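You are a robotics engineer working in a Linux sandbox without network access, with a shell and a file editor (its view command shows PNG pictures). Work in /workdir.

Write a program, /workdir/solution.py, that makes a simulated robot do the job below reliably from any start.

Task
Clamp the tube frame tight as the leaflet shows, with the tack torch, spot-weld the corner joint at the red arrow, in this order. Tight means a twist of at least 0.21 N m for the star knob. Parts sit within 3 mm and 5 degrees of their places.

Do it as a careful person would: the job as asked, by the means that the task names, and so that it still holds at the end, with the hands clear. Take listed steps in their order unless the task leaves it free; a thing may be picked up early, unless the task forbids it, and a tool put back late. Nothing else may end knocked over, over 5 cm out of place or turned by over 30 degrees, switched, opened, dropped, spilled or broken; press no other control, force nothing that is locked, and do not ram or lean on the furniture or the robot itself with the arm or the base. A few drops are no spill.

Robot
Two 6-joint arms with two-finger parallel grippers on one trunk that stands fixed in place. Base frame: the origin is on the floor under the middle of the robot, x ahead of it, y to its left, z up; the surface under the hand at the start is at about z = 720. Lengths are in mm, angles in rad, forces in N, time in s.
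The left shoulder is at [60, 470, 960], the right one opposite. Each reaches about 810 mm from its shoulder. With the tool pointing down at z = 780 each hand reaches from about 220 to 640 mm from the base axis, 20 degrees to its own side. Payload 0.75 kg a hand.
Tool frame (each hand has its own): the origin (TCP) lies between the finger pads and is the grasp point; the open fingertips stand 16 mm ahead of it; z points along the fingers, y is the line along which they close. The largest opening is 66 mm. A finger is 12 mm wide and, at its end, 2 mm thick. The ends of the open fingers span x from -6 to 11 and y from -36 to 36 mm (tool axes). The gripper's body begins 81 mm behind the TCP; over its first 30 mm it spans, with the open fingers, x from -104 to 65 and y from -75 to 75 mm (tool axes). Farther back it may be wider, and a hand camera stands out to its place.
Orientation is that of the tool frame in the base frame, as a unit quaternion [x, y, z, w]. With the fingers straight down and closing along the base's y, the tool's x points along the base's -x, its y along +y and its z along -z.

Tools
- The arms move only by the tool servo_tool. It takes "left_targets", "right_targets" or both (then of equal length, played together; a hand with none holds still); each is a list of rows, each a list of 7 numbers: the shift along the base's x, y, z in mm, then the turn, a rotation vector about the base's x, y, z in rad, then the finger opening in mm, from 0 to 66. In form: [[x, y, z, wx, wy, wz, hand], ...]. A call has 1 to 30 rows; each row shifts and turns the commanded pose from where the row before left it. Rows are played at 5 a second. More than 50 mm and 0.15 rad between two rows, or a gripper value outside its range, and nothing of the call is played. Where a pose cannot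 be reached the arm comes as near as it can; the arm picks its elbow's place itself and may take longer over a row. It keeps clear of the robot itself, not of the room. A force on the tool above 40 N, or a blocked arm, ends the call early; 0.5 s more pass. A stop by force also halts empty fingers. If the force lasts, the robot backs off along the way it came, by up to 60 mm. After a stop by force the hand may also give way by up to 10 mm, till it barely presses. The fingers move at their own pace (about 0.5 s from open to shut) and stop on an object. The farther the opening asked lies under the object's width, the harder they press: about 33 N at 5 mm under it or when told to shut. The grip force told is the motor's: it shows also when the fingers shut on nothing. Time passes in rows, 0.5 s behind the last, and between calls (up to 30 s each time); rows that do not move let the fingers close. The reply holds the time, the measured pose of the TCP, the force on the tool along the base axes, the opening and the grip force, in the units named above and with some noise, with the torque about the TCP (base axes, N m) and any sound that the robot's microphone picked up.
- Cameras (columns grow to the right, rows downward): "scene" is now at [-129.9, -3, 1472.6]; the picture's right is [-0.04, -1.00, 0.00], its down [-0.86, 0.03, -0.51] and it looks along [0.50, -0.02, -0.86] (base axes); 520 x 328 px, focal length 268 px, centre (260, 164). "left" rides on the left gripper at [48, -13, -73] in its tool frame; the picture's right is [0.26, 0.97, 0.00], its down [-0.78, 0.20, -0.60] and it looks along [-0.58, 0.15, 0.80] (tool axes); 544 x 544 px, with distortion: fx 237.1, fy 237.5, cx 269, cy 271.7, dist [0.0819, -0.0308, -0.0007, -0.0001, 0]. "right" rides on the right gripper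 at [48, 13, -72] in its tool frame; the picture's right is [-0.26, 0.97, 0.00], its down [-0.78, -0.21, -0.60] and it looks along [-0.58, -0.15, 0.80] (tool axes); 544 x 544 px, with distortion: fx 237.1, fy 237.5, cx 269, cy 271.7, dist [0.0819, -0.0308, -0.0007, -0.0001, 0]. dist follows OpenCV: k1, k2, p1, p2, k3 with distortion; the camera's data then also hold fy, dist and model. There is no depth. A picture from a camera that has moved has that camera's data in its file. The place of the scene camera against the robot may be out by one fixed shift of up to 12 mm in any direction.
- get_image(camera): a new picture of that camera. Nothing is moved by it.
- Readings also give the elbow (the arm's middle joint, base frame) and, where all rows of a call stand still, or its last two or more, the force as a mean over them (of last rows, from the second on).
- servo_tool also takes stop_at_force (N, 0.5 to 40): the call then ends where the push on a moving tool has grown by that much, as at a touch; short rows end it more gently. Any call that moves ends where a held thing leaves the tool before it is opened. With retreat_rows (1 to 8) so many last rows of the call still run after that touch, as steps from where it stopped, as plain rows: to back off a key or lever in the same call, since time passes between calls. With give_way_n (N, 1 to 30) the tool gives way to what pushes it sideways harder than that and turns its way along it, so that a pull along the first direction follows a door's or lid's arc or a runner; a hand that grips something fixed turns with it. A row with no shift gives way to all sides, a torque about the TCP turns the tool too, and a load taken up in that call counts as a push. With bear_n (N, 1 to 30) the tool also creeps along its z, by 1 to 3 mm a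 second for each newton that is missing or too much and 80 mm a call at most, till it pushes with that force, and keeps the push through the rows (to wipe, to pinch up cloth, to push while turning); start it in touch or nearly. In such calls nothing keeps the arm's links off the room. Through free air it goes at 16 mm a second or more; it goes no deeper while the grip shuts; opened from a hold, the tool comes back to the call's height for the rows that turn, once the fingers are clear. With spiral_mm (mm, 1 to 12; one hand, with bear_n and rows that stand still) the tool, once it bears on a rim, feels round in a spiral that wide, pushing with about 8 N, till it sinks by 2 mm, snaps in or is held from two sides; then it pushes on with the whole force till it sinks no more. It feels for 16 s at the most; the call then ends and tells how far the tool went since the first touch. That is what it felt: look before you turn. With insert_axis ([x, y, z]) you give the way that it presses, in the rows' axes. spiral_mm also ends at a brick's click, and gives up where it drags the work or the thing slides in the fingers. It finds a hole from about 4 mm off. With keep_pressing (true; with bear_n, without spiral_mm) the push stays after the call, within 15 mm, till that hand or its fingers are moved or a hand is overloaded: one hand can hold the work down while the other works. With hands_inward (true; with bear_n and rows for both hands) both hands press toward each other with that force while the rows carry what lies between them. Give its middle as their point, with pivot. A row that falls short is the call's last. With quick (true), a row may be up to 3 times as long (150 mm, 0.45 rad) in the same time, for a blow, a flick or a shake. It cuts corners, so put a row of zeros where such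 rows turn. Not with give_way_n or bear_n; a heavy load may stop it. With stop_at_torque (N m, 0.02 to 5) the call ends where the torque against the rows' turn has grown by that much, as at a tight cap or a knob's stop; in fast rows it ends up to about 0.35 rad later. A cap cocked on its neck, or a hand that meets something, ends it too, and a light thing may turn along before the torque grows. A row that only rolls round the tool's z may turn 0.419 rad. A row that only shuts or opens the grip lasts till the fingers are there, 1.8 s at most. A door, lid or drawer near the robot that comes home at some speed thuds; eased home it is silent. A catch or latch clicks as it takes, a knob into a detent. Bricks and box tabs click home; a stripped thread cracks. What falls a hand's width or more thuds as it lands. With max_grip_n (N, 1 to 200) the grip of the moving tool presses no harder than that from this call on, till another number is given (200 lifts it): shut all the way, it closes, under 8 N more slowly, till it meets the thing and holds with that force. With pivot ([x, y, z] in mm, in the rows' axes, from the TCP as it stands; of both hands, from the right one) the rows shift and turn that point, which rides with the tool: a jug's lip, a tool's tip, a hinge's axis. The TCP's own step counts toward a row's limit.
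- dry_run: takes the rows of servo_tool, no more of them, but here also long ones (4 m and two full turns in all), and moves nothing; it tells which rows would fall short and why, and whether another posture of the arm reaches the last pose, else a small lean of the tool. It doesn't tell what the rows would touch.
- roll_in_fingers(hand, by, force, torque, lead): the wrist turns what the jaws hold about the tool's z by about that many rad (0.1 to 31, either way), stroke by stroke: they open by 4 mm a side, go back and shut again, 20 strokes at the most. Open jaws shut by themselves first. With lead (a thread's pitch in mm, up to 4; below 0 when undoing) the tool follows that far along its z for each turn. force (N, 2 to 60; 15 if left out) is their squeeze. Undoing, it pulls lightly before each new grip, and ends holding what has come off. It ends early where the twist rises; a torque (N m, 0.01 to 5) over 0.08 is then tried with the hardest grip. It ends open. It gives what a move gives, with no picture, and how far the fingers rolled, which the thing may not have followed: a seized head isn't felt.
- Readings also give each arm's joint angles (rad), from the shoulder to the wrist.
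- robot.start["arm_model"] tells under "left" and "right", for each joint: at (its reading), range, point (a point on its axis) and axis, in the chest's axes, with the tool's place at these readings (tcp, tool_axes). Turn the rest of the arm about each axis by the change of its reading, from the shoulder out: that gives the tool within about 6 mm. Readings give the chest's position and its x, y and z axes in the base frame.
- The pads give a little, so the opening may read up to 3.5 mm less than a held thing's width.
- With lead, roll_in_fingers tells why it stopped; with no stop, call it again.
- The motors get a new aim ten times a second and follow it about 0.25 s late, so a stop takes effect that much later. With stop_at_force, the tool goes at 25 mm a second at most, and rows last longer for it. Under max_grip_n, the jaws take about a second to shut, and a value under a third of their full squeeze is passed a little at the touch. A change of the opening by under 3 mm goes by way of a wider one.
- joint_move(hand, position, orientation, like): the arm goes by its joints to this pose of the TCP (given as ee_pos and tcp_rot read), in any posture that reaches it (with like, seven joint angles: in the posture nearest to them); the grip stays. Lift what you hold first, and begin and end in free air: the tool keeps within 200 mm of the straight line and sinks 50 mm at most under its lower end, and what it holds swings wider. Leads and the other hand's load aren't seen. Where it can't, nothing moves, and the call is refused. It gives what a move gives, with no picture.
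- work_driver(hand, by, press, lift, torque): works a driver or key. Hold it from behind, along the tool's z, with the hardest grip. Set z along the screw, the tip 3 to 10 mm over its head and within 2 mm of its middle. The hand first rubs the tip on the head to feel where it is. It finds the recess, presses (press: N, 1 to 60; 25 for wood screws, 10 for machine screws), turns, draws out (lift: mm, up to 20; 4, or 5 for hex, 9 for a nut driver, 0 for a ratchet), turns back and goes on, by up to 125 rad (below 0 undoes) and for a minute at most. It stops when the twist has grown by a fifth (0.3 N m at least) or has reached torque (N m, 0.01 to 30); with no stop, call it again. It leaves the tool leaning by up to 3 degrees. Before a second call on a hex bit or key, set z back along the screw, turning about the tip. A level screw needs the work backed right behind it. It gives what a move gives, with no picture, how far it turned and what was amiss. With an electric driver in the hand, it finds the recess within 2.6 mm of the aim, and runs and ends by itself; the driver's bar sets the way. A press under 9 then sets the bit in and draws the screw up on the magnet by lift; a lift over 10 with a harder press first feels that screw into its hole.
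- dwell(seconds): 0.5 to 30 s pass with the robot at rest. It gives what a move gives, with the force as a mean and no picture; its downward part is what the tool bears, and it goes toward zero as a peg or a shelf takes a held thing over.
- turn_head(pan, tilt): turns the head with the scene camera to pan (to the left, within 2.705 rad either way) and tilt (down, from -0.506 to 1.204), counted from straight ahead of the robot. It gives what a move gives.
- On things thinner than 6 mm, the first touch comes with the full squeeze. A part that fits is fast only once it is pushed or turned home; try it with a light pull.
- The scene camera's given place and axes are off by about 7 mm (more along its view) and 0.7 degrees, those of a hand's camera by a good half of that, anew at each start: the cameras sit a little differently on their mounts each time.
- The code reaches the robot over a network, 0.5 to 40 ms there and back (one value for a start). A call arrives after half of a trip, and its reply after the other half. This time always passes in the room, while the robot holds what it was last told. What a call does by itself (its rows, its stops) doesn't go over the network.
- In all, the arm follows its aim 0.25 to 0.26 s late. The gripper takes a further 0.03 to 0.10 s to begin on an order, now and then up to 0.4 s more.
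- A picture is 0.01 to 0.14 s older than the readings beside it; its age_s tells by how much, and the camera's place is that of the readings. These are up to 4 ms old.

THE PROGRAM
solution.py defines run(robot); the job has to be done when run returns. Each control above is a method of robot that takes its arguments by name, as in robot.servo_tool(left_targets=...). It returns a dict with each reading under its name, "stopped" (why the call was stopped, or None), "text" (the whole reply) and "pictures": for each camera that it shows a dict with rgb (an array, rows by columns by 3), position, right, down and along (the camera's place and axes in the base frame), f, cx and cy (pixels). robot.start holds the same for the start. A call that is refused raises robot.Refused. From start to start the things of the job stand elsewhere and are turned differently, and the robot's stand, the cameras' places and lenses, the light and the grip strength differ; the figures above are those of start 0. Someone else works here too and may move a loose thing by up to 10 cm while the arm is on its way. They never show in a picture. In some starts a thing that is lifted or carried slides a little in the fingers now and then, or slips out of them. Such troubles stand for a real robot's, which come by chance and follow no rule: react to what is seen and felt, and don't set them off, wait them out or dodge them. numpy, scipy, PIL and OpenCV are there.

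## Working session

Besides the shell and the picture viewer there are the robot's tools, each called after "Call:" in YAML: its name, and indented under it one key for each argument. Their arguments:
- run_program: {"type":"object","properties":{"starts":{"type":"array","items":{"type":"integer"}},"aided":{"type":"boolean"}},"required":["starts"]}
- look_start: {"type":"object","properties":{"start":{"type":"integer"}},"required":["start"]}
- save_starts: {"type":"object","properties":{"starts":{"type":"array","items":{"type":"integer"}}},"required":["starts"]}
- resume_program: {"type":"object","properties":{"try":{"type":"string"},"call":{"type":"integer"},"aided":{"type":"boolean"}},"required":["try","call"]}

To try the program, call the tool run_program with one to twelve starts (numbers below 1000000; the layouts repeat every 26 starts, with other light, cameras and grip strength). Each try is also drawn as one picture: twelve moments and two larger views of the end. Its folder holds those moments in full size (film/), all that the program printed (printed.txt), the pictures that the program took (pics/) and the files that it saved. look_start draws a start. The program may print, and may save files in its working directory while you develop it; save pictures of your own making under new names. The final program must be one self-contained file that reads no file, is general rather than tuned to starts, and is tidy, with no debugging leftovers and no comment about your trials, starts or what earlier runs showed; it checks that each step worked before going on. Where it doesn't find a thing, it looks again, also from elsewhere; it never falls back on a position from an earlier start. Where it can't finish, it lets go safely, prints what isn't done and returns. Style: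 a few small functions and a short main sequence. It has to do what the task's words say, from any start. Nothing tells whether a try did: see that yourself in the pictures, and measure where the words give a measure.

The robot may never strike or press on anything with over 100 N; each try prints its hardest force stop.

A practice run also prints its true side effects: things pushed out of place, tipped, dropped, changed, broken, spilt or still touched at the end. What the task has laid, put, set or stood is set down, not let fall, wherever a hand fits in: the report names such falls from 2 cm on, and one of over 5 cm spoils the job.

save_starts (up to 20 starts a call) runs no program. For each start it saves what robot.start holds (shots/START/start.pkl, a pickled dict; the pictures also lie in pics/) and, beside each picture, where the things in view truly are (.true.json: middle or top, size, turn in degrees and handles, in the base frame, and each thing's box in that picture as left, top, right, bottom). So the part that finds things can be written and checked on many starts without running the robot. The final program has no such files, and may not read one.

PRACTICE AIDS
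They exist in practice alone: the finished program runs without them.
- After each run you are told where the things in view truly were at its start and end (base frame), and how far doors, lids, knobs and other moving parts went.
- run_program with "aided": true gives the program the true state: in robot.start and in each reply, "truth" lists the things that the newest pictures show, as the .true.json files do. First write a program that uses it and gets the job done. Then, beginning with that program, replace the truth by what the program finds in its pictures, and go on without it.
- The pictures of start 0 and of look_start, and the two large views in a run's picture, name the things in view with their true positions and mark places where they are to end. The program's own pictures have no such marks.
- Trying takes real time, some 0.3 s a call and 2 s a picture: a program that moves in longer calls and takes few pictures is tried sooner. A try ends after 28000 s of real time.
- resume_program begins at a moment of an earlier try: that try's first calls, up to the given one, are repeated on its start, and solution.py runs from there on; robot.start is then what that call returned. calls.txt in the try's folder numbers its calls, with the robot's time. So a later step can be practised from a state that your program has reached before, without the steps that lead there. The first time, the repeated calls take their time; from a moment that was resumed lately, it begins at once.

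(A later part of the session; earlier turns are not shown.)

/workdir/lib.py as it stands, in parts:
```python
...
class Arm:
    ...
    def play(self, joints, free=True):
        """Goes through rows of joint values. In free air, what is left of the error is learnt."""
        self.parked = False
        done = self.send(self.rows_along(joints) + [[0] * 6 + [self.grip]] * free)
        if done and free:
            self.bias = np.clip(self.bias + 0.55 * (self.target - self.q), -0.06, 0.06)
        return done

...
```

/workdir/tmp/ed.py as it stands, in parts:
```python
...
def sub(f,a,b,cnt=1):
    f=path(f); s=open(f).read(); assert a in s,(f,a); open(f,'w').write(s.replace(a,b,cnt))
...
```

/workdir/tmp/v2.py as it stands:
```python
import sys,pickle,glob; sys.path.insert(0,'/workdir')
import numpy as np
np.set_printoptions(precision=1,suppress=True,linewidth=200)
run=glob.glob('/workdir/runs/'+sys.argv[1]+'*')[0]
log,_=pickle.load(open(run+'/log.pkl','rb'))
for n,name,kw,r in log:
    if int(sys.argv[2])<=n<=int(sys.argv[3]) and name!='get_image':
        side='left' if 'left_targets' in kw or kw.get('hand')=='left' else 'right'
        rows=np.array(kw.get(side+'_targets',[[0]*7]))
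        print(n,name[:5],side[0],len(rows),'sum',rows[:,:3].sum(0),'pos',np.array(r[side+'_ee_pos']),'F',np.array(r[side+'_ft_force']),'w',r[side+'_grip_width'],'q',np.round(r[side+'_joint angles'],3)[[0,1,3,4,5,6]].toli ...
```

```bash
cd /workdir && sed -n 1,135p src/f_cell.py
```

```text
# ---------------------------------------------------------------- the work cell

SCENE_ERROR = np.array([10, 10, 10, 0.012, 0.012, 0.012])
UNCALIBRATED = np.array([15, 15, 15, 0.06, 0.06, 0.06])
CALIBRATED = np.array([1.5, 1.5, 1.5, 0.005, 0.005, 0.005])
ASKEW, SLIDE, FAR_SLIDE, PULLED_BY_LEAD = np.array([(1, 1, 0.3, 0.002, 0.01, 0.01), (1, 0.03, 0.7, 0.001, 0.03, 0.0007),
                                                    (3, 0.3, 1.5, 0.002, 0.08, 0.003), (0, 0.5, 0, 0.01, 0, 0.04)])
JIG_VIEWS = ((-170, 0, 200, 0, 0), (-110, 70, 110, -25, -10), (-110, -70, 110, 25, -10), (-60, 0, 80, 0, 20),
             (-40, -50, 90, 70, 15), (0, 0, 120, 130, 25), (20, 0, 90, 160, 25), (-130, 0, 75, 0, 0),
             (-40, 50, 90, -70, 15), (0, 0, 120, -130, 25))
SPOTS = np.array([(-90, -340), (-90, -500), (80, -310), (100, -520), (220, -400), (200, -220), (-165, -170), (-70, -290),
                  (-70, -560), (-165, 0), (0, -110), (0, 90), (180, -50), (-110, 270), (100, 270), (-110, 450), (100, 450)])


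class Cell:
    """The bench as the robot knows it."""

    def __init__(self, robot):
        self.robot, self.parts, self.gone, self.surveys = robot, [], [], 0
        self.arms = self.left, self.right = [Arm(robot, side) for side in ("left", "right")]
        self.fixed, self.fixtures, self.joint, self.base = [], STUDS, None, np.eye(4)
        self.gains = white_balance(robot.start["pictures"]["scene"])

    def covers(self, without=None):
        """What can hide other things from a camera."""
        return self.fixtures + [box for part in self.parts if part is not without for box in part.boxes]

    def obstacles(self, without=None):
        return self.fixed + self.covers(without)

    def other(self, arm):
        return self.right if arm is self.left else self.left

    def in_way_of(self, arm):
        return self.obstacles(arm.load) + carried(self.other(arm).pose, HAND_BOXES)

    def supports(self):
        return JIG + [part.box for part in self.parts if part.placed]

    def scene_picture(self):
        pic = Picture(self.robot.get_image(camera="scene")["pictures"]["scene"], self.gains)
        pic.pose = self.base @ pic.read
        return pic

    def find_station(self):
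        """Finds the jig, its arrow, the torch and START with the head's camera."""
        for arm in self.arms:
            arm.jump(arm.rest_pose())
            arm.parked = True
        self.base = shift(z=TABLE - BENCH_HEIGHT)
        for pan, tilt in ((None, None), (0, 1.0), (-0.3, 0.9), (0.3, 0.9)):
            if pan is not None:
                self.robot.turn_head(pan=pan, tilt=tilt)
            pic = self.scene_picture()
            if match_blocks(pic, SCENE_ERROR) and track_jig(pic, SCENE_ERROR, reaches=(3, 2, 1.5)) is not None:
                self.joint, torch, button = find_joint(pic), find_torch(pic), find_button(pic)
                if self.joint is not None and torch and button:
                    break
        else:
            raise Failed("the jig with its arrow, the torch and START are not all to be seen")
        self.base, self.parts = pic.pose @ inv(pic.read), [torch]
        for arm in self.arms:
            arm.base = arm.fitted_base = arm.rough_base = self.base
        self.fixed = GROUND + SURROUNDINGS + carried(self.base, TRUNK)
        self.fixtures = STUDS + carried(torch.pose, STAND) + carried(button.pose, BUTTON_BOX)

    def calibrate(self, arm):
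        self.make_room(arm)
        for view in JIG_VIEWS:
            self.travel(arm, arm.view_of((0, 0), *view))
            pic = arm.picture()
            if arm.views or match_blocks(pic, UNCALIBRATED):
                spread = track_jig(pic, UNCALIBRATED)
                log("calib", arm.side, getattr(pic, "info", None), (pic.pose - arm.pose @ arm.mount)[:3, 3])  #DBG
                if spread is not None:
                    arm.calibrate(pic, spread)
        log("calibrated", arm.offsets * 1000, untwist(inv(arm.read_mount) @ arm.mount) * [1, 1, 1, 1000, 1000, 1000])  #DBG
        if len(arm.views) < 6:
            raise Failed(f"the {arm.side} camera does not see the jig well enough")

    def look(self, arm):
        """A picture from the hand. Where it shows the jig, it corrects the arm's pose."""
        base, arm.base = arm.base, arm.fitted_base
        pic = arm.picture()
        if track_jig(pic, CALIBRATED, self.covers(), (6, 3, 1.5)) is None:
            pic.pose = base @ inv(arm.base) @ pic.pose
        arm.base = pic.pose @ inv(arm.pose @ arm.mount) @ arm.base
        arm.place_load()
        self.robot.note(kind="look", side=arm.side, cam=pic.pose, tool=arm.pose, width=arm.width, mount=arm.mount, parts=[(p.kind, p.pose) for p in self.parts], load=self.parts.index(arm.load) if arm.load in self.parts else None, info=getattr(pic, "info", None))  #DBG
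        return pic

    def route(self, arm, goal, width):
        """Rows of joint values that lead to a pose over whatever is in the way, no higher than needed."""
        boxes, points = self.in_way_of(arm), hand_points(width)
        if arm.load:
            points = np.r_[points, apply(arm.hold, arm.load.points)]
        start, ways = arm.pose_at(arm.target), []
        wanted = min(18, *(clearance(apply(pose, points), boxes) - 2 for pose in (start, goal)))
        for bow, height in itertools.product((0, 40, 80), np.arange(min(start[2, 3], goal[2, 3], 290), 300, 15)):
            joints = arm.way_over(start, goal, height, bow)
            lacking = np.maximum([wanted - clearance(apply(arm.pose_at(q), points), boxes) for q in joints], 0)
            ways.append(((lacking ** 3).sum() + (height + bow) / 10, joints))
            if not lacking.any():
                log("bowed", bow, height) if bow else 0  #DBG
                return joints
        log("tight travel", min(way[0] for way in ways), wanted, [round(clearance(apply(arm.pose_at(q), points), boxes)) for q in min(ways, key=lambda way: way[0])[1]])  #DBG
        return min(ways, key=lambda way: way[0])[1]

    def travel(self, arm, goal, grip=None):
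        """Moves to a pose; where the arm is stopped, it rises and sets out anew."""
        arm.grip = arm.grip if grip is None else grip
        for _ in range(3):
            if not arm.aim_known:
                arm.go(shift(z=40) @ arm.pose)
                arm.jump(arm.pose)
            if arm.play(self.route(arm, goal, max(arm.width, arm.grip))):
                return
        raise Failed(f"the {arm.side} arm is blocked")

    def park(self, arm):
        if not arm.parked:
            arm.base = arm.fitted_base
            self.travel(arm, arm.rest_pose(), OPEN)
            arm.parked = True

    def make_room(self, arm):
        self.park(self.other(arm))

    def still_there(self, pic, part):
        if part.placed:
            return "tube" not in part.kind or fills_seat(pic, part)
        return part.kind not in BARS or not part.on_table or fit_lying([pic], part, self.covers(part)) > 0.6
```

```bash
cd /workdir && cat src/g_fit.py src/h_knob.py
```

```text
# ---------------------------------------------------------------- fitting the tubes

def tipped(seat, part, end, along, height, slope):
    """The part's pose with one end that far along and above its seat, and the other end `slope` mm higher."""
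    corner = shift(end * part.half[0], 0, -part.half[2])
    return seat @ shift(end * along, 0, height) @ corner @ ry(end * slope / (2 * part.half[0])) @ inv(corner)


def work_in(arm, seat, aim, wiggle):
    """Where the held part rests on an edge, wiggles it sideways about its aim till it drops; then pushes it lightly home."""
    for aside in wiggle:
        log("wiggle", arm.load.off(seat).ravel())  #DBG
        if arm.load.off(seat)[:, 2].mean() < 4 or not arm.go(aim @ shift(y=aside) @ inv(arm.hold), pace=2, free=False):
            break
    for arm.push in (2, 5, 8):
        done = arm.send(arm.rows_to(arm.target))
        log("press", arm.load.off(seat).ravel())  #DBG
        if not done or arm.load.off(seat)[:, 2].mean() < 1.2:
            break
    arm.push = 0


def insert_tube(cell, leg):
    """Dips one end between the neighbours, slides it up to one of them, and lowers the other end."""
    arm, seat = leg.arm, leg.leave.tool @ inv(leg.grasp)
    tube = arm.load
    rim = BLOCK_TOP if tube.kind == "long tube" else 20.0
    end = max((-1, 1), key=lambda end: min(arm.spare_reach(tipped(seat, tube, end, 0, rim, 10) @ leg.grasp), 25))
    for attempt in range(4):
        inside, against = -6 - attempt, 3.5 + attempt
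        if attempt:
            arm.go(shift(z=rim + 10) @ seat @ inv(arm.hold), pace=5)
        cell.travel(arm, shift(z=rim + 20) @ seat @ shift(x=18) @ inv(arm.hold))
        cell.watch(arm)
        cell.steer(arm, tipped(seat, tube, end, inside, rim + 8, 10), (2.5, 1.5, 4.0))
        steps = [(inside, rim - 8, 10), (against, rim - 8, 10), (against, rim - 9, 0)] + [(0, -1, 0)] * (rim > 10)
        aims = [tipped(seat, tube, end, *step) for step in steps]
        arm.go(*(aim @ inv(arm.hold) for aim in aims), pace=3, free=False)
        back = -np.sign(tube.off(seat)[:, 1].mean())
        work_in(arm, seat, aims[-1], back * np.array([3, 6, -3, -6]))
        cell.watch(arm)
        log("in?", tube.off(seat).ravel())  #DBG
        if tube.off(seat)[:, 2].mean() < 3.5 and tube.off(seat)[:, 2].max() < 6.5:
            break
    check_seat(cell, leg, seat)


def check_seat(cell, leg, seat):
    """Lets go of the part, and looks whether it is in its seat."""
    part = cell.release(leg.arm, leg.leave)
    pics, guess = cell.views(leg.arm, part, leg.leave, 2), part.pose
    sigma = np.array([0.01, 1.5, 3, 1e-5, 3 / part.half[0], 1.5 / part.half[0]])
    for part.pose, reaches in ((seat, (6, 3, 1.5)), (guess, (16, 7, 3, 1.5))):
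        score = fit_box(pics, part, sigma, reaches, cell.covers(part), "none")
        log("check", round(float(score), 2), getattr(part, "info", None), part.off(seat).ravel(), cell.robot.truth(part))  #DBG
        if score > 0.55:
            break
    part.lost = score < 0.4
    if part.lost or abs(part.off(seat)[:, 1]).max() > 2.2 or part.off(seat)[:, 2].max() > 3.6:
        raise Again(f"the {part.kind} is not in its seat")


def insert_bar(cell, leg):
    """Aligns the bar's holes just above the studs and lowers it. Where it lands on their tops,
    it is lifted and tried again, later also a little aside."""
    arm, seat = leg.arm, leg.leave.tool @ inv(leg.grasp)
    rim = STUD_TOP - 20
    cell.travel(arm, shift(z=rim + 15) @ seat @ inv(arm.hold))
    if not cell.watch(arm):
        raise Again("the bar has shifted in the fingers")
    for attempt in range(20):
        aim = seat @ shift(*circle(7)[3 * attempt % 7] * max(attempt - 3, 0) / 8)
        cell.steer(arm, shift(z=rim + 5) @ aim, (1.2, 1.2, 3))
        arm.go(shift(z=rim - 9) @ aim @ inv(arm.hold), pace=3, free=False)
        cell.watch(arm)
        log("lowered", arm.load.off(seat).ravel())  #DBG
        if arm.load.off(seat)[:, 2].mean() < rim - 3.5 and arm.load.off(seat)[:, 2].max() < rim - 2:
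            work_in(arm, seat, shift(z=-1) @ seat, [0])
            if arm.load.off(seat)[:, 2].max() < rim - 3:
                return check_seat(cell, leg, seat)
    raise Again("the bar does not go over the studs")


# ---------------------------------------------------------------- the knobs

KNOB_STARTED, KNOB_HOME, KNOB_WIDTH, PITCH = 47.0, 40.0, 30.7, 1.25
SNUG, TIGHT, LEAST_SHARE, WRIST_FRICTION = 0.12, 0.35, 0.8, 0.08


def swing(arm, seat, grasp, start, end, hop=0.0):
    """Turns the hand about the stud; with open fingers it hops, so as to come down on its place."""
    shares = np.linspace(0, 1, int(abs(end - start) / 0.13) + 2)[1:]
    poses = [shift(z=hop) @ seat @ rz(start + u * (end - start)) @ grasp for u in shares]
    poses += [seat @ rz(end) @ grasp] if hop else []
    return arm.play([arm.joints_for(pose) for pose in poses], free=hop > 0)


def start_knob(cell, leg):
    """Sets the knob on its stud and gives it a first turn. A light pull tells whether the thread has taken."""
    arm, seat = leg.arm, leg.leave.tool @ inv(leg.grasp)
    cell.travel(arm, shift(z=20) @ seat @ rz(STROKE / 2) @ inv(arm.hold))
    for attempt in range(16):
        aim = seat @ shift(*circle(7)[3 * attempt % 7] * np.clip(attempt - 1, 0, 9) / 4)
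        cell.steer(arm, shift(z=8) @ aim @ rz(STROKE / 2), (1, 1, 3))
        arm.go(shift(z=-2) @ aim @ rz(STROKE / 2) @ inv(arm.hold), pace=3, free=False)
        log("set on", untwist(inv(seat) @ arm.load.pose)[:3], cell.robot.truth(arm.load))  #DBG
        swing(arm, shift(z=-2) @ aim, inv(arm.hold), STROKE / 2, -STROKE / 2)
        down = arm.pose
        arm.go(shift(z=10) @ down, pace=4, free=False)
        log("pulled", (arm.pose - down)[:3, 3], cell.robot.truth(arm.load))  #DBG
        if arm.pose[2, 3] - down[2, 3] < 4.5:
            cell.release(arm, leg.leave)
            return
        swing(arm, shift(z=10) @ aim, inv(arm.hold), -STROKE / 2, STROKE / 2)
    raise Failed("the knob does not take on its stud")


def best_turn(cell, knob, haste):
    """The arm, grasp and stop for turning a knob on its stud, and half of their stroke.
    In haste a wide stroke counts, otherwise an upright hand, which holds best."""
    ways = []
    for arm, (_, grasp), half in itertools.product(cell.arms, grasps(knob), np.array([30, 45, 60, 75]) * DEG):
        arm.base = arm.fitted_base
        sweep = np.linspace(-half, half, 5)
        stop = best_stop(arm, knob, grasp, equal_poses(knob, knob.pose), knob.pose, cell.obstacles(knob), sweep)
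        cost = 8 * grasp[0, 2] ** 2 + 3 / half if haste else 25 * grasp[0, 2] ** 2 + half
        ways += [(cost + stop.cost, arm, grasp, stop, half)] if stop else []
    if not ways:
        raise Failed("the knob is out of reach")
    return min(ways, key=lambda way: way[0])[1:]


def regrip(arm, seat, grasp, start, end):
    """Opens, turns the hand back and takes the knob anew. Gives whether it is in the fingers."""
    arm.set_grip(46, 1)
    for _ in range(4):
        if not swing(arm, seat, grasp, start, end, hop=6):
            break
        start, off = end, apply(inv(seat @ rz(end)), (arm.pose @ inv(grasp))[:3, 3])
        if (abs(off) < (2.5, 3, 2.5)).all():
            arm.set_grip(0, 1)
            log("regrip", arm.width, off)  #DBG
            return abs(arm.width - KNOB_WIDTH) < 2.5
    return False


def turn_knob(cell, knob, twist):
    """Turns a knob down in steps till the wrist feels this twist against it; where the fingers slip first, a bit less."""
    arm, grasp, stop, half = best_turn(cell, knob, twist < TIGHT)
    seat, step = stop.tool @ inv(grasp), (15 if twist < TIGHT else 5) * DEG
    log("TURN", arm.side, "lean", np.arcsin(grasp[0, 2]) / DEG, "half", half / DEG)  #DBG
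    cell.inspect(arm, knob, stop)
    knob.pose = seat
    cell.travel(arm, shift(*stop.away) @ stop.tool, 46)
    cell.look(arm)
    arm.settle(shift(z=12) @ seat @ rz(half) @ grasp, (2, 2, 4))
    angle, gripped_at, reached = half, None, False
    for count in range(int(16 * np.pi / step)):
        if gripped_at is None or angle < -half + step / 2:
            start, angle = angle, half if angle < -half + 2.5 * step else angle
            if not regrip(arm, seat, grasp, start, angle):
                break
            gripped_at = (arm.pose @ inv(grasp))[:2, 3]
        start, angle = angle, -half if seat[2, 3] > KNOB_HOME + 0.9 and twist < TIGHT else angle - step
        if not swing(arm, seat, grasp, start, angle):
            break
        seat[2, 3] = max(seat[2, 3] - PITCH * (start - angle) / (2 * np.pi), KNOB_HOME)
        felt, drift = (-arm.twist - WRIST_FRICTION) / abs(grasp[2, 2]), norm((arm.pose @ inv(grasp))[:2, 3] - gripped_at)
        log("   twist", round(felt, 2), arm.width, round(drift, 1), cell.robot.yaw(knob))  #DBG
        reached = felt > twist * max(1 - count / 100, LEAST_SHARE)
        if reached:
            break
        if drift > 4.5 or arm.width < KNOB_WIDTH - 1.6:
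            gripped_at = None
    arm.set_grip(46, 1)
    arm.go(shift(*stop.away) @ arm.pose, pace=8)
    if not reached:
        raise Again("the knob is not tight yet")
    return felt


def clamp(cell, seat):
    """Sees to it that a knob sits on this stud and is tight."""
    knob = cell.bring("star knob", seat, start_knob)
    turn_knob(cell, knob, SNUG)
    print(f"The knob is tight at {turn_knob(cell, knob, TIGHT):.2f} N m.")
```

```bash
cd /workdir && cat src/i_torch.py src/z_main.py; cat build.py lg.sh tmp/ed.py
```

```text
# ---------------------------------------------------------------- the weld

TORCH_GRASP = shift(5, 0, -12) @ DOWN @ inv(FINGERTIP)
TORCH_TILT = ry(-20 * DEG) @ rx(10 * DEG)
STAND_OFF, BESIDE_GAP, SLACK_YAW = 11.3, 1.7, 30 * DEG
TRIGGER_PUSHES, UNDER = (np.r_[8, np.linspace(15, 35, 14)], np.linspace(37, 43, 5)), 10.0
MOUTH, TRIGGER = NOZZLE @ shift(x=-23), shift(-20, 4, -26)


def aimed(cell, yaw):
    """The torch's pose with its nozzle at the stand-off from the joint, aimed just beside the gap between the tubes."""
    return shift(x=-BESIDE_GAP) @ flat(*cell.joint, yaw) @ TORCH_TILT @ shift(*-apply(MOUTH, (-STAND_OFF, 0, 0)))


def plan_tack(cell):
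    """The least yaw of the torch at which the left fingertips reach under its trigger, and their pose on the torch."""
    pokes = [TRIGGER @ rz(slant * DEG) @ rx(90 * DEG) @ rz(np.pi) @ inv(FINGERTIP) for slant in range(-35, 11, 5)]
    for yaw in np.arange(26, 66) * DEG:
        spares = [min(cell.left.spare_reach(shift(z=-z) @ aimed(cell, yaw) @ poke @ shift(z=depth), SWIVEL)
                      for z, depth in ((0, 0), (UNDER, 7), (UNDER, -45))) for poke in pokes]
        if max(spares) > 0:
            return yaw, pokes[np.argmax(spares)]
    raise Failed("the trigger is not within reach")


def seen_off(pics, part, sigma, boxes=(), ends="all"):
    """The shift that takes a part to where the pictures show it."""
    seen = Part(part.kind, part.pose)
    score = fit_box(pics, seen, np.r_[sigma, [1e-5] * 3], (16, 7, 3, 1.5), boxes, ends)
    log("seen", part.kind, round(float(score), 2), getattr(seen, "info", None), (seen.pose - part.pose)[:3, 3])  #DBG
    if score < 0.35:
        raise Again(f"the {part.kind} is not to be seen")
    return (seen.pose - part.pose)[:3, 3]


def nozzle_offset(cell):
    """By how much the nozzle lies off where the right arm takes it to be.
    The left hand sees it from two sides, and measures it against the tube under it."""
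    left, pics = cell.left, []
    for asides in (range(-60, 91, 30), range(90, -61, -30)):
        poses = (left.view_of(cell.joint[:2], ahead, aside, 75, -aside / 4, 30)
                 for aside in asides for ahead in range(-60, -220, -20))
        pose = next((pose for pose in poses if pose[2, 3] < 100 and cell.free(left, pose, 25)), None)
        if pose is None:
            raise Failed("there is no room to look at the nozzle")
        cell.travel(left, pose, OPEN)
        pics.append(cell.look(left))
    cell.watch(cell.right)
    tube = min(cell.parts, key=lambda part: norm(part.pose[:3, 3] - cell.joint * [0, 1, 0.5]))
    level = seen_off(pics, tube, (0.1, 0.3, 2), cell.covers(tube), "none")
    return seen_off(pics, Part("nozzle", cell.right.load.pose @ NOZZLE), (4, 4, 4)) - level


def has_bead(pic, joint):
    """Whether a shiny bead shows on the joint; bare tubes look the same all along their seam."""
    patch = sample(pic.grey, pic.project(grid(range(-9, 10), range(-5, 6), [-0.5]) + joint)).reshape(19, -1)
    log("bead", np.std(patch - np.median(patch, 1, keepdims=True)) / patch.mean())  #DBG
    uneven = np.std(patch - np.median(patch, 1, keepdims=True)) > 0.06 * patch.mean()
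    return uneven and np.percentile(patch[5:14, 2:9], 80) > 0.7 * np.median(patch[[0, -1]])


def hold_still(cell, arm, pose):
    """Brings the torch's mouth to where it lies in this pose, and keeps it there."""
    for attempt in range(10):
        arm.go(shift(z=7) @ pose @ inv(arm.hold), pose @ inv(arm.hold))
        arm.relax()
        cell.watch(arm)
        miss = ((arm.load.pose - pose) @ MOUTH)[:3, 3]
        log("aim", miss)  #DBG
        if (abs(miss) < np.array([1.5, 1.5, 0.7]) * (1 + attempt / 9)).all():
            return True
    return False


def pull_trigger(arm, touch):
    """Pushes the trigger up for three seconds, slowly harder so that the torch stays put, and lets go.
    If it has not clicked by then, it pushes on a little."""
    rows = arm.rows_along(arm.straight([touch], 4))
    for pushes in TRIGGER_PUSHES:
        for arm.push in -pushes:
            rows += arm.rows_to(arm.target)
        arm.send(rows)
        log("pushed", (arm.pose - touch)[:3, 3], arm.robot.torch())  #DBG
        rows = []
        if "click" in arm.reply["text"]:
            break
    arm.push = 0
    arm.send(arm.rows_to(arm.target) + arm.rows_along(arm.straight([shift(z=-UNDER) @ touch], 8)))
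    log("off", len(rows), (arm.pose - touch)[:3, 3], arm.robot.torch())  #DBG


def fire(cell):
    """Aims the held torch at the joint and pulls its trigger with the left hand."""
    left, right = cell.arms
    yaw, poke = plan_tack(cell)
    log("TACK", yaw / DEG)  #DBG
    above = shift(z=30) @ aimed(cell, min(yaw, SLACK_YAW))
    cell.travel(right, above @ inv(right.hold))
    cell.steer(right, shift(z=12) @ aimed(cell, yaw), (2.5, 2.5, 2.5))
    goal = shift(*-nozzle_offset(cell)) @ aimed(cell, yaw)
    touch = goal @ poke
    left.set_grip(0, 1)
    cell.travel(left, shift(z=-UNDER) @ touch @ shift(z=-45))
    cell.watch(right)
    touch = shift(*seen_off([cell.look(left)], right.load, (3, 2, 3))) @ touch
    if left.settle(shift(z=-UNDER) @ touch, (2.5, 2.5, 2.5)) and hold_still(cell, right, goal):
        pull_trigger(left, touch)
    left.go(shift(z=-UNDER) @ touch @ shift(z=-45), touch @ shift(z=-90))
    right.go(above @ inv(right.hold))
    cell.park(left)


def weld(cell):
    """Takes the torch, tacks the joint, puts the torch back in its stand and looks for the bead."""
    if cell.missing("tack torch"):
        raise Again("the tack torch is not in its stand")
    torch = next(part for part in cell.parts if part.kind == "tack torch")
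    cell.right.base = cell.right.fitted_base
    stop = Stop(0, torch.pose @ TORCH_GRASP, np.array([0, 0, 45.0]), 50)
    stop.tool = cell.inspect(cell.right, torch, stop) @ stop.tool
    cell.take(Leg(cell.right, TORCH_GRASP, stop, None, 0), torch)
    fire(cell)
    cell.put_back(cell.right)
    if not has_bead(cell.view(cell.joint[:2]), cell.joint):
        raise Again("no bead shows on the joint")


# ---------------------------------------------------------------- the job

SEATS = ([("long tube", flat(x, 0, 10, np.pi / 2)) for x in (-90, 90)]
         + [("cross tube", flat(0, y, 10)) for y in (-150, 150, -50, 50)]
         + [("short tube", flat(x, y, 10, np.pi / 2)) for y in (100, -100, 0) for x in (35, -35)]
         + [("clamp bar", flat(0, 0, 25, np.pi / 2))])
TUBE_SEATS = SEATS[:12]  #DBG


def set_up(cell):
    cell.find_station()
    cell.survey()
    for arm in cell.arms:
        cell.calibrate(arm)
    cell.survey()


def fill_seats(cell, count):
    """Sees to it that the leaflet's first so many parts are in their seats."""
    for kind, seat in SEATS[:count]:
        cell.bring(kind, seat, insert_bar if kind == "clamp bar" else insert_tube)


def lay_tubes(cell):
    for count in range(1, len(SEATS)):
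        cell.persist(fill_seats, count)
        cell.robot.checkpoint(cell)  #DBG


def lay_bar(cell):
    cell.survey()
    cell.persist(fill_seats, len(SEATS))
    cell.robot.checkpoint(cell)  #DBG


def tighten_knobs(cell):
    for y in (100, -100):
        cell.persist(clamp, flat(0, y, KNOB_STARTED))
        cell.robot.checkpoint(cell)  #DBG


def tack_joint(cell):
    cell.persist(weld)


def job(cell):
    steps = [set_up, lay_tubes, lay_bar, tighten_knobs, tack_joint]
    try:
        while steps:
            steps[0](cell)
            steps.pop(0)
    except (Failed, cell.robot.Refused) as trouble:
        print(f"Stopped, as {trouble}. Not done:", ", ".join(step.__name__.replace("_", " ") for step in steps))
        import traceback; log(traceback.format_exc())  #DBG
    try:
        cell.let_go()
    except (Failed, cell.robot.Refused) as trouble:
        print(f"The hands are not clear, as {trouble}.")


def run(robot):
    import sys; sys.path.insert(0, "/workdir"); import dbg; return dbg.run(robot, globals())  #DBG
    job(Cell(robot))
import sys,glob,re
final='--final' in sys.argv
extra=[a for a in sys.argv[1:] if not a.startswith('--')]
src=''.join(open(f).read() for f in sorted(glob.glob('/workdir/src/*.py')))
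if final: src=''.join(l for l in src.splitlines(True) if '#DBG' not in l)
open('/workdir/lib.py','w').write(src)
for e in extra: src+='\n\n'+open(e).read()
compile(src,'solution.py','exec')
open('/workdir/solution.py','w').write(src)
print(len(src.splitlines()),'lines')
#!/bin/bash
# lg.sh RUN pattern [width]
cat /workdir/runs/$1*/dbg.txt | sed 's/array//g; s/np.float64//g; s/ \+/ /g; s/\[ /[/g; s/ \]/]/g' | grep -E "$2" | cut -c1-${3:-150}
import glob
def path(f): return glob.glob('/workdir/src/'+f+'*')[0]
def sub(f,a,b,cnt=1):
    f=path(f); s=open(f).read(); assert a in s,(f,a); open(f,'w').write(s.replace(a,b,cnt))
def between(f,a,b,new):
    """replace from the start of a up to (not including) b; b None = to the end"""
    f=path(f); s=open(f).read(); i=s.index(a); j=len(s) if b is None else s.index(b,i+1); open(f,'w').write(s[:i]+new+s[j:])
```

```bash
cd /workdir/tmp && python3 - <<'E'
from ed import *
sub('d_','-0.06, 0.06)','-0.12, 0.12)')
E
cd /workdir; ./lg.sh 059_start145 "AGAIN|check|in\?|lowered|press" 170 | tail -32; echo; ./lg.sh 059_start139 "AGAIN|cut short|LEG star|TURN|pulled|set on" 200 | tail -30; echo; ./lg.sh 059_start128 "AGAIN|cut short|SHOVE" 200
```

```text
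[378 683s] press [-0.07 -0.65 1.17 -0.08 -0.24 1.26]
[379 683s] in? [0.31 -0.03 -0.33 0.27 0.51 2.28]
[386 691s] check 0.84 (119, 119, 0, 0) [0.1 0.32 -0.17 0.09 -0.1 0.58] T-err [0.11 -0. 0.2] yaw -0.3 tilt 0/0.5
[404 720s] press [-1.25 -0.24 0.53 -1.25 -0.07 0.86]
[405 720s] in? [0.44 0.48 0.53 0.43 0.75 1.38]
[412 728s] check 0.84 (162, 162, 0, 0) [0. -0.04 -0.2 0. -0. -0.19] T-err [-0.02 -0. -0.2] yaw 0.0 tilt 0/0.0
[435 769s] press [-0.15 -0.43 0.49 -0.15 -0.4 0.24]
[436 769s] in? [1.23 0.12 0.48 1.23 0.18 1.13]
[443 777s] check 0.84 (135, 135, 0, 0) [0.01 -0.2 -0.53 0.01 0.26 -0.42] T-err [0.03 -1. -0.48] yaw 0.3 tilt 0/0.1
[459 806s] press [1.13 0.16 1.02 1.13 0.21 1.17]
[460 806s] in? [0.83 -0.55 0.66 0.83 -0.8 1.12]
[467 814s] check 0.84 (129, 129, 0, 0) [-0.04 0.18 0.53 -0.04 0.09 0.18] T-err [-0.13 -1. 0.35] yaw -0.1 tilt 0/0.3
[488 849s] press [-0.16 -0.14 0.67 -0.16 -0.24 1.11]
[489 849s] in? [-0.14 0.31 1.05 -0.14 0.31 1.52]
[496 857s] check 0.84 (135, 135, 0, 0) [0.01 0.38 -0.77 0.01 0.47 -0.65] T-err [0.42 0. -0.71] yaw 0.1 tilt 0/0.1
[532 923s] lowered [-0.71 0.62 8.01 -1. 1.1 21.75]
[537 928s] lowered [-1.86 3.43 20.81 -1.88 1.01 18.59]
[543 934s] lowered [-1.1 0.9 12.37 -1.11 0.07 13.19]
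[545 938s] press [-1.79 -0.34 10.71 -1.8 0.42 8.96]
[546 939s] press [-1.79 -0.34 10.71 -1.8 0.42 8.96]
[547 940s] press [-1.79 -0.34 10.71 -1.8 0.42 8.96]
[556 949s] check 0.84 (382, 382, 0, 0) [-0.03 1.02 9.78 -0.04 1.52 7.59] T-err [0.27 -1. -1.32] yaw 0.1 tilt 0/0.4
[556 949s] AGAIN the clamp bar is not in its seat
[575 977s] lowered [0.56 -1. 8.6 0.56 -0.66 9.73]
[577 980s] press [-0.21 0.02 9.19 -0.21 0.51 8.07]
[578 980s] press [-0.13 0.11 9.41 -0.14 0.5 7.86]
[579 981s] press [-0.13 -0.22 9.38 -0.14 0.62 7.89]
[586 989s] check 0.84 (476, 469, 0, 0) [-0.01 -0. 9.64 -0.02 0.9 8.59] T-err [0.45 -1. -0.88] yaw 0.2 tilt 0/0.2
[586 989s] AGAIN the clamp bar is not in its seat
[607 1020s] lowered [0.83 -0.69 9.35 0.83 -0.56 11.03]
[609 1022s] press [-0.28 -1.24 -0.46 -0.28 0.51 0.25]
[616 1030s] check 0.84 (484, 484, 0, 0) [0.01 -0.47 -0.91 0. 0.9 -0.63] T-err [0.21 -1. -0.77] yaw 0.2 tilt 0/0.0

[254 445s] cut short right stopped in row 2 (right hand): the force on the tool passed its limit at 40 N (the readings are from after the stop); the commanded pose is now the measured one t: 444.8
[483 839s] LEG star knob [0. 100.] from [6. -312. -2.] right s 0.0 lean -20.0 cost [11.5 0.22 0.46] [-58. 50. 30.]
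[501 876s] LEG star knob [0. 100.] from [-58. 50. 30.] left s 0.0 lean 24.0 cost [3.43 0.4 0.1] True
[524 913s] set on [1.49 0.46 1.82] T-err [1.38 -0.73 -1.18] yaw 83.0 tilt 5/0.6
[526 918s] pulled [1.27 -0.54 13.48] T-err [0.31 -1.08 -1.42] yaw 82.8 tilt 5/1.5
[533 928s] set on [1.99 0.14 0.13] T-err [1.51 -1.31 -1.87] yaw 81.9 tilt 3/0.8
[535 932s] pulled [1.7 1.23 10.83] T-err [1.03 -1.24 -1.58] yaw 81.1 tilt 1/1.4
[539 937s] set on [1.14 0.48 -1.1] T-err [1.14 -0.47 -1.1] yaw 80.8 tilt 0/0.3
[541 942s] cut short left stopped in row 4 (left hand): the force on the tool passed its limit at 40 N (the readings are from after the stop); the commanded pose is now the measured one t: 941.7
[541 942s] pulled [-0.33 0.16 0.2] T-err [0.06 -0.62 -1.36] yaw 78.8 tilt 0/1.0
[544 946s] TURN left lean 24.0 half 45.0
[670 1227s] TURN left lean 12.0 half 29.999999999999996
[687 1246s] LEG star knob [0. -100.] from [-53. -430. -2.] right s 0.0 lean -36.0 cost [6. 2.35 0.31] True
[702 1274s] set on [-0.04 -0.37 2.66] T-err [1.63 1.04 -0.34] yaw 21.1 tilt 0/0.3
[704 1277s] pulled [-0.49 -0.06 0.71] T-err [0.57 0.01 -0.56] yaw 19.8 tilt 0/0.3
[707 1281s] TURN right lean 0.0 half 75.0
[794 1500s] TURN right lean 0.0 half 29.999999999999996

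[120 200s] AGAIN the long tube is not in its seat
[353 557s] AGAIN the fingers did not get down to the short tube
[404 660s] AGAIN the short tube is not where it was
```

```bash
cd /workdir; ./lg.sh 059_start139 "^\[2[45][0-9] " 200; python3 tmp/v2.py 059_start139 249 258; ./lg.sh 059_start128 "^\[(1[01][0-9]|120|34[0-9]|35[0-9]) " 200
```

```text
[242 426s] gripped 19.0 [1.25 0.48 -0.7] 33.7
[244 428s] watch 0 0.7 (78, 73, 16, 8) [1.9 -0.23 0.2 0. -0.71 -0.23] T-err [-3.26 -1.89 -5.42] yaw -0.0 tilt 1/0.9
[246 432s] watch 0 0.96 (77, 74, 8, 8) [0.29 0. 0. -0. 0.11 -0.] T-err [-4.69 1.06 -5.18] yaw 0.2 tilt 0/0.2
[248 433s] watch 0 0.96 (77, 74, 8, 8) [0.38 0. 0.03 -0. 0.21 -0.] T-err [-4.31 0.39 -5.1] yaw 0.1 tilt 4/3.7
[248 433s] steer [4.59 3.55 -8.48 4.59 3.9 -8.28]
[249 435s] steer [-0.1 -1.55 2.18 -0.1 -1.49 1.67]
[250 440s] wiggle [1.36 -5.17 6.61 1.35 -5.86 5.91]
[251 441s] wiggle [1.58 -5.58 6.82 1.57 -6.13 5.46]
[252 442s] wiggle [1.84 -4.87 7.18 1.83 -4.13 5.33]
[253 444s] wiggle [1.42 -1.6 3.83 1.42 -2.29 4.22]
[254 445s] cut short right stopped in row 2 (right hand): the force on the tool passed its limit at 40 N (the readings are from after the stop); the commanded pose is now the measured one t: 444.8
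[255 446s] press [1.61 -2.05 4.22 1.6 -3.44 4.81]
[256 447s] press [1.66 -2.28 4.56 1.66 -3.44 4.76]
[257 448s] press [1.81 -2.48 4.66 1.8 -4.16 5.17]
[258 448s] watch 0 0.84 (77, 76, 0, 0) [-0. 0. -0.03 -0. 0.75 0.01] T-err [-3.63 1.08 -5.93] yaw -0.7 tilt 1/1.0
[258 448s] in? [2.56 -2.3 1.64 2.55 -4.15 0.5]
249 servo r 5 sum [2.  1.6 2.3] pos [ 524.5 -102.9  793.1] F [0.3 0.9 3.7] w 19.0 q [0.784, 0.841, 1.236, -0.499, 0.792, -2.098] 
250 servo r 22 sum [  2.7   2.7 -33.7] pos [526.8 -97.7 765.7] F [-5.4  0.9 12.8] w 19.0 q [0.801, 0.895, 1.257, -0.63, 0.703, -1.957] 
251 servo r 3 sum [ 7.1  1.1 26.7] pos [526.4 -97.4 765.6] F [ 7.1 13.6 -1.7] w 19.0 q [0.801, 0.892, 1.265, -0.635, 0.693, -1.95] 
252 servo r 2 sum [ 0.  -3.  -0.2] pos [526.  -98.6 765.7] F [ 9.5 16.4 -4.1] w 19.0 q [0.799, 0.885, 1.279, -0.642, 0.679, -1.95] 
253 servo r 6 sum [ -4.6   6.8 -22.4] pos [ 527.1 -100.9  763.5] F [-25.5 -22.8  15.1] w 19.0 q [0.799, 0.902, 1.25, -0.63, 0.719, -1.969] 
254 servo r 2 sum [-0.   3.   0.1] pos [ 527.  -101.   763.6] F [-3.6 -2.8  2.6] w 19.0 q [0.801, 0.906, 1.241, -0.628, 0.733, -1.97] stopped in row 2 (right hand): the force on the tool passed its limit at 40 N (the readings are from after the stop); the commanded pose is now the measured one
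255 servo r 3 sum [ 8.8  4.7 26.1] pos [ 526.8 -100.6  763.8] F [ 6.1 11.4 -6.2] w 19.0 q [0.796, 0.895, 1.258, -0.621, 0.705, -1.963] 
256 servo r 1 sum [-1.4 -1.  -3.1] pos [ 526.6 -100.6  763.9] F [ 1.1  4.  -8. ] w 19.0 q [0.794, 0.892, 1.267, -0.621, 0.693, -1.96] 
257 servo r 1 sum [-1.4 -1.  -3.1] pos [ 526.5 -100.3  764.1] F [ 7.  12.5 -5.9] w 19.0 q [0.794, 0.89, 1.269, -0.618, 0.691, -1.96] 
[101 176s] watch 0 0.84 (126, 121, 3, 3) [0.04 -0. -0.18 0. -1.77 -0.01] T-err [0.67 1.48 -1.43] yaw -0.1 tilt 1/1.1
[103 178s] watch 0 0.84 (126, 123, 3, 3) [-0.01 -0. -0.17 0. -1.79 -0.] T-err [0.45 1.96 -1.24] yaw -0.1 tilt 1/1.6
[103 178s] steer [0.21 0.63 -5.46 0.2 0.28 -6.62]
[104 179s] steer [-2.11 0.38 -1.45 -2.12 -0.06 -2.48]
[105 184s] wiggle [1.08 0.24 4.53 1.07 2.36 5.84]
[106 185s] wiggle [2.31 0.12 2.4 2.29 -0.13 5.97]
[107 186s] wiggle [2.33 0.33 2.54 2.3 -1.93 6.09]
[108 187s] wiggle [3.88 0.42 2.98 3.88 -0.1 3.83]
[109 188s] press [2.21 0.37 2.47 2.2 -1.33 3.77]
[110 189s] press [1.86 0.18 2.15 1.85 -0.94 3.93]
[111 190s] press [1.99 0.54 1.89 1.98 -0.97 4.15]
[112 190s] watch 0 0.99 (127, 126, 8, 8) [-0.16 -0. -0.26 -0. -3.38 0.03] T-err [0.35 1.9 -1.31] yaw -0.2 tilt 1/2.1
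[112 190s] in? [2.56 1.06 -3. 2.35 -0.3 8.4]
[120 200s] check 0.84 (499, 495, 0, 0) [-0.21 -0.64 7.84 -0.32 -0.17 -0.63] T-err [-0.4 -5. -0.4] yaw 0.1 tilt 1/1.5
[120 200s] AGAIN the long tube is not in its seat
[345 548s] refind short tube [0.81 0.79 0.8 0.25 0.19] (162, 114, 11, 2) [0.35 0.25 -1.11 -0. 0.37 0.31] T-err [0.58 0.07 -1.11] yaw 0.3 tilt 0/0.4
[345 548s] take ((1.0), ([0., 0., 28.]), None)
[347 550s] refind short tube [0.84 0.81 0.88 -0.06 0.64] (54, 48, 6, 3) [0.18 0.1 -0. -0. -0. -0.23] T-err [0.38 0.13 -1.12] yaw 0.1 tilt 0/0.4
[353 557s] AGAIN the fingers did not get down to the short tube
[356 566s] survey [('tac', 61, -419, 90, 0), ('cla', 64, 457, -7, 176), ('sho', -118, -276, -2, 61), ('sho', 124, -328, -2, -4), ('sho', 180, -231, -2, 25), ('sho', -30, -273, -2, 0), ('sho', -66, -12
[356 566s] LEG short tube [35. 100.] from [-66. -125. 29.] left s 12.0 lean -20.0 cost [3.99 0.99 2.05] True
```

```bash
cd /workdir; python3 build.py --final; grep -n "log(\|DBG\|dbg\|truth" solution.py | head; python3 -m pyflakes solution.py 2>/dev/null | head
```

```text
1866 lines
280:    alike = abs(np.log(areas[:, None] / BLOCK_AREAS)) < 0.75
```

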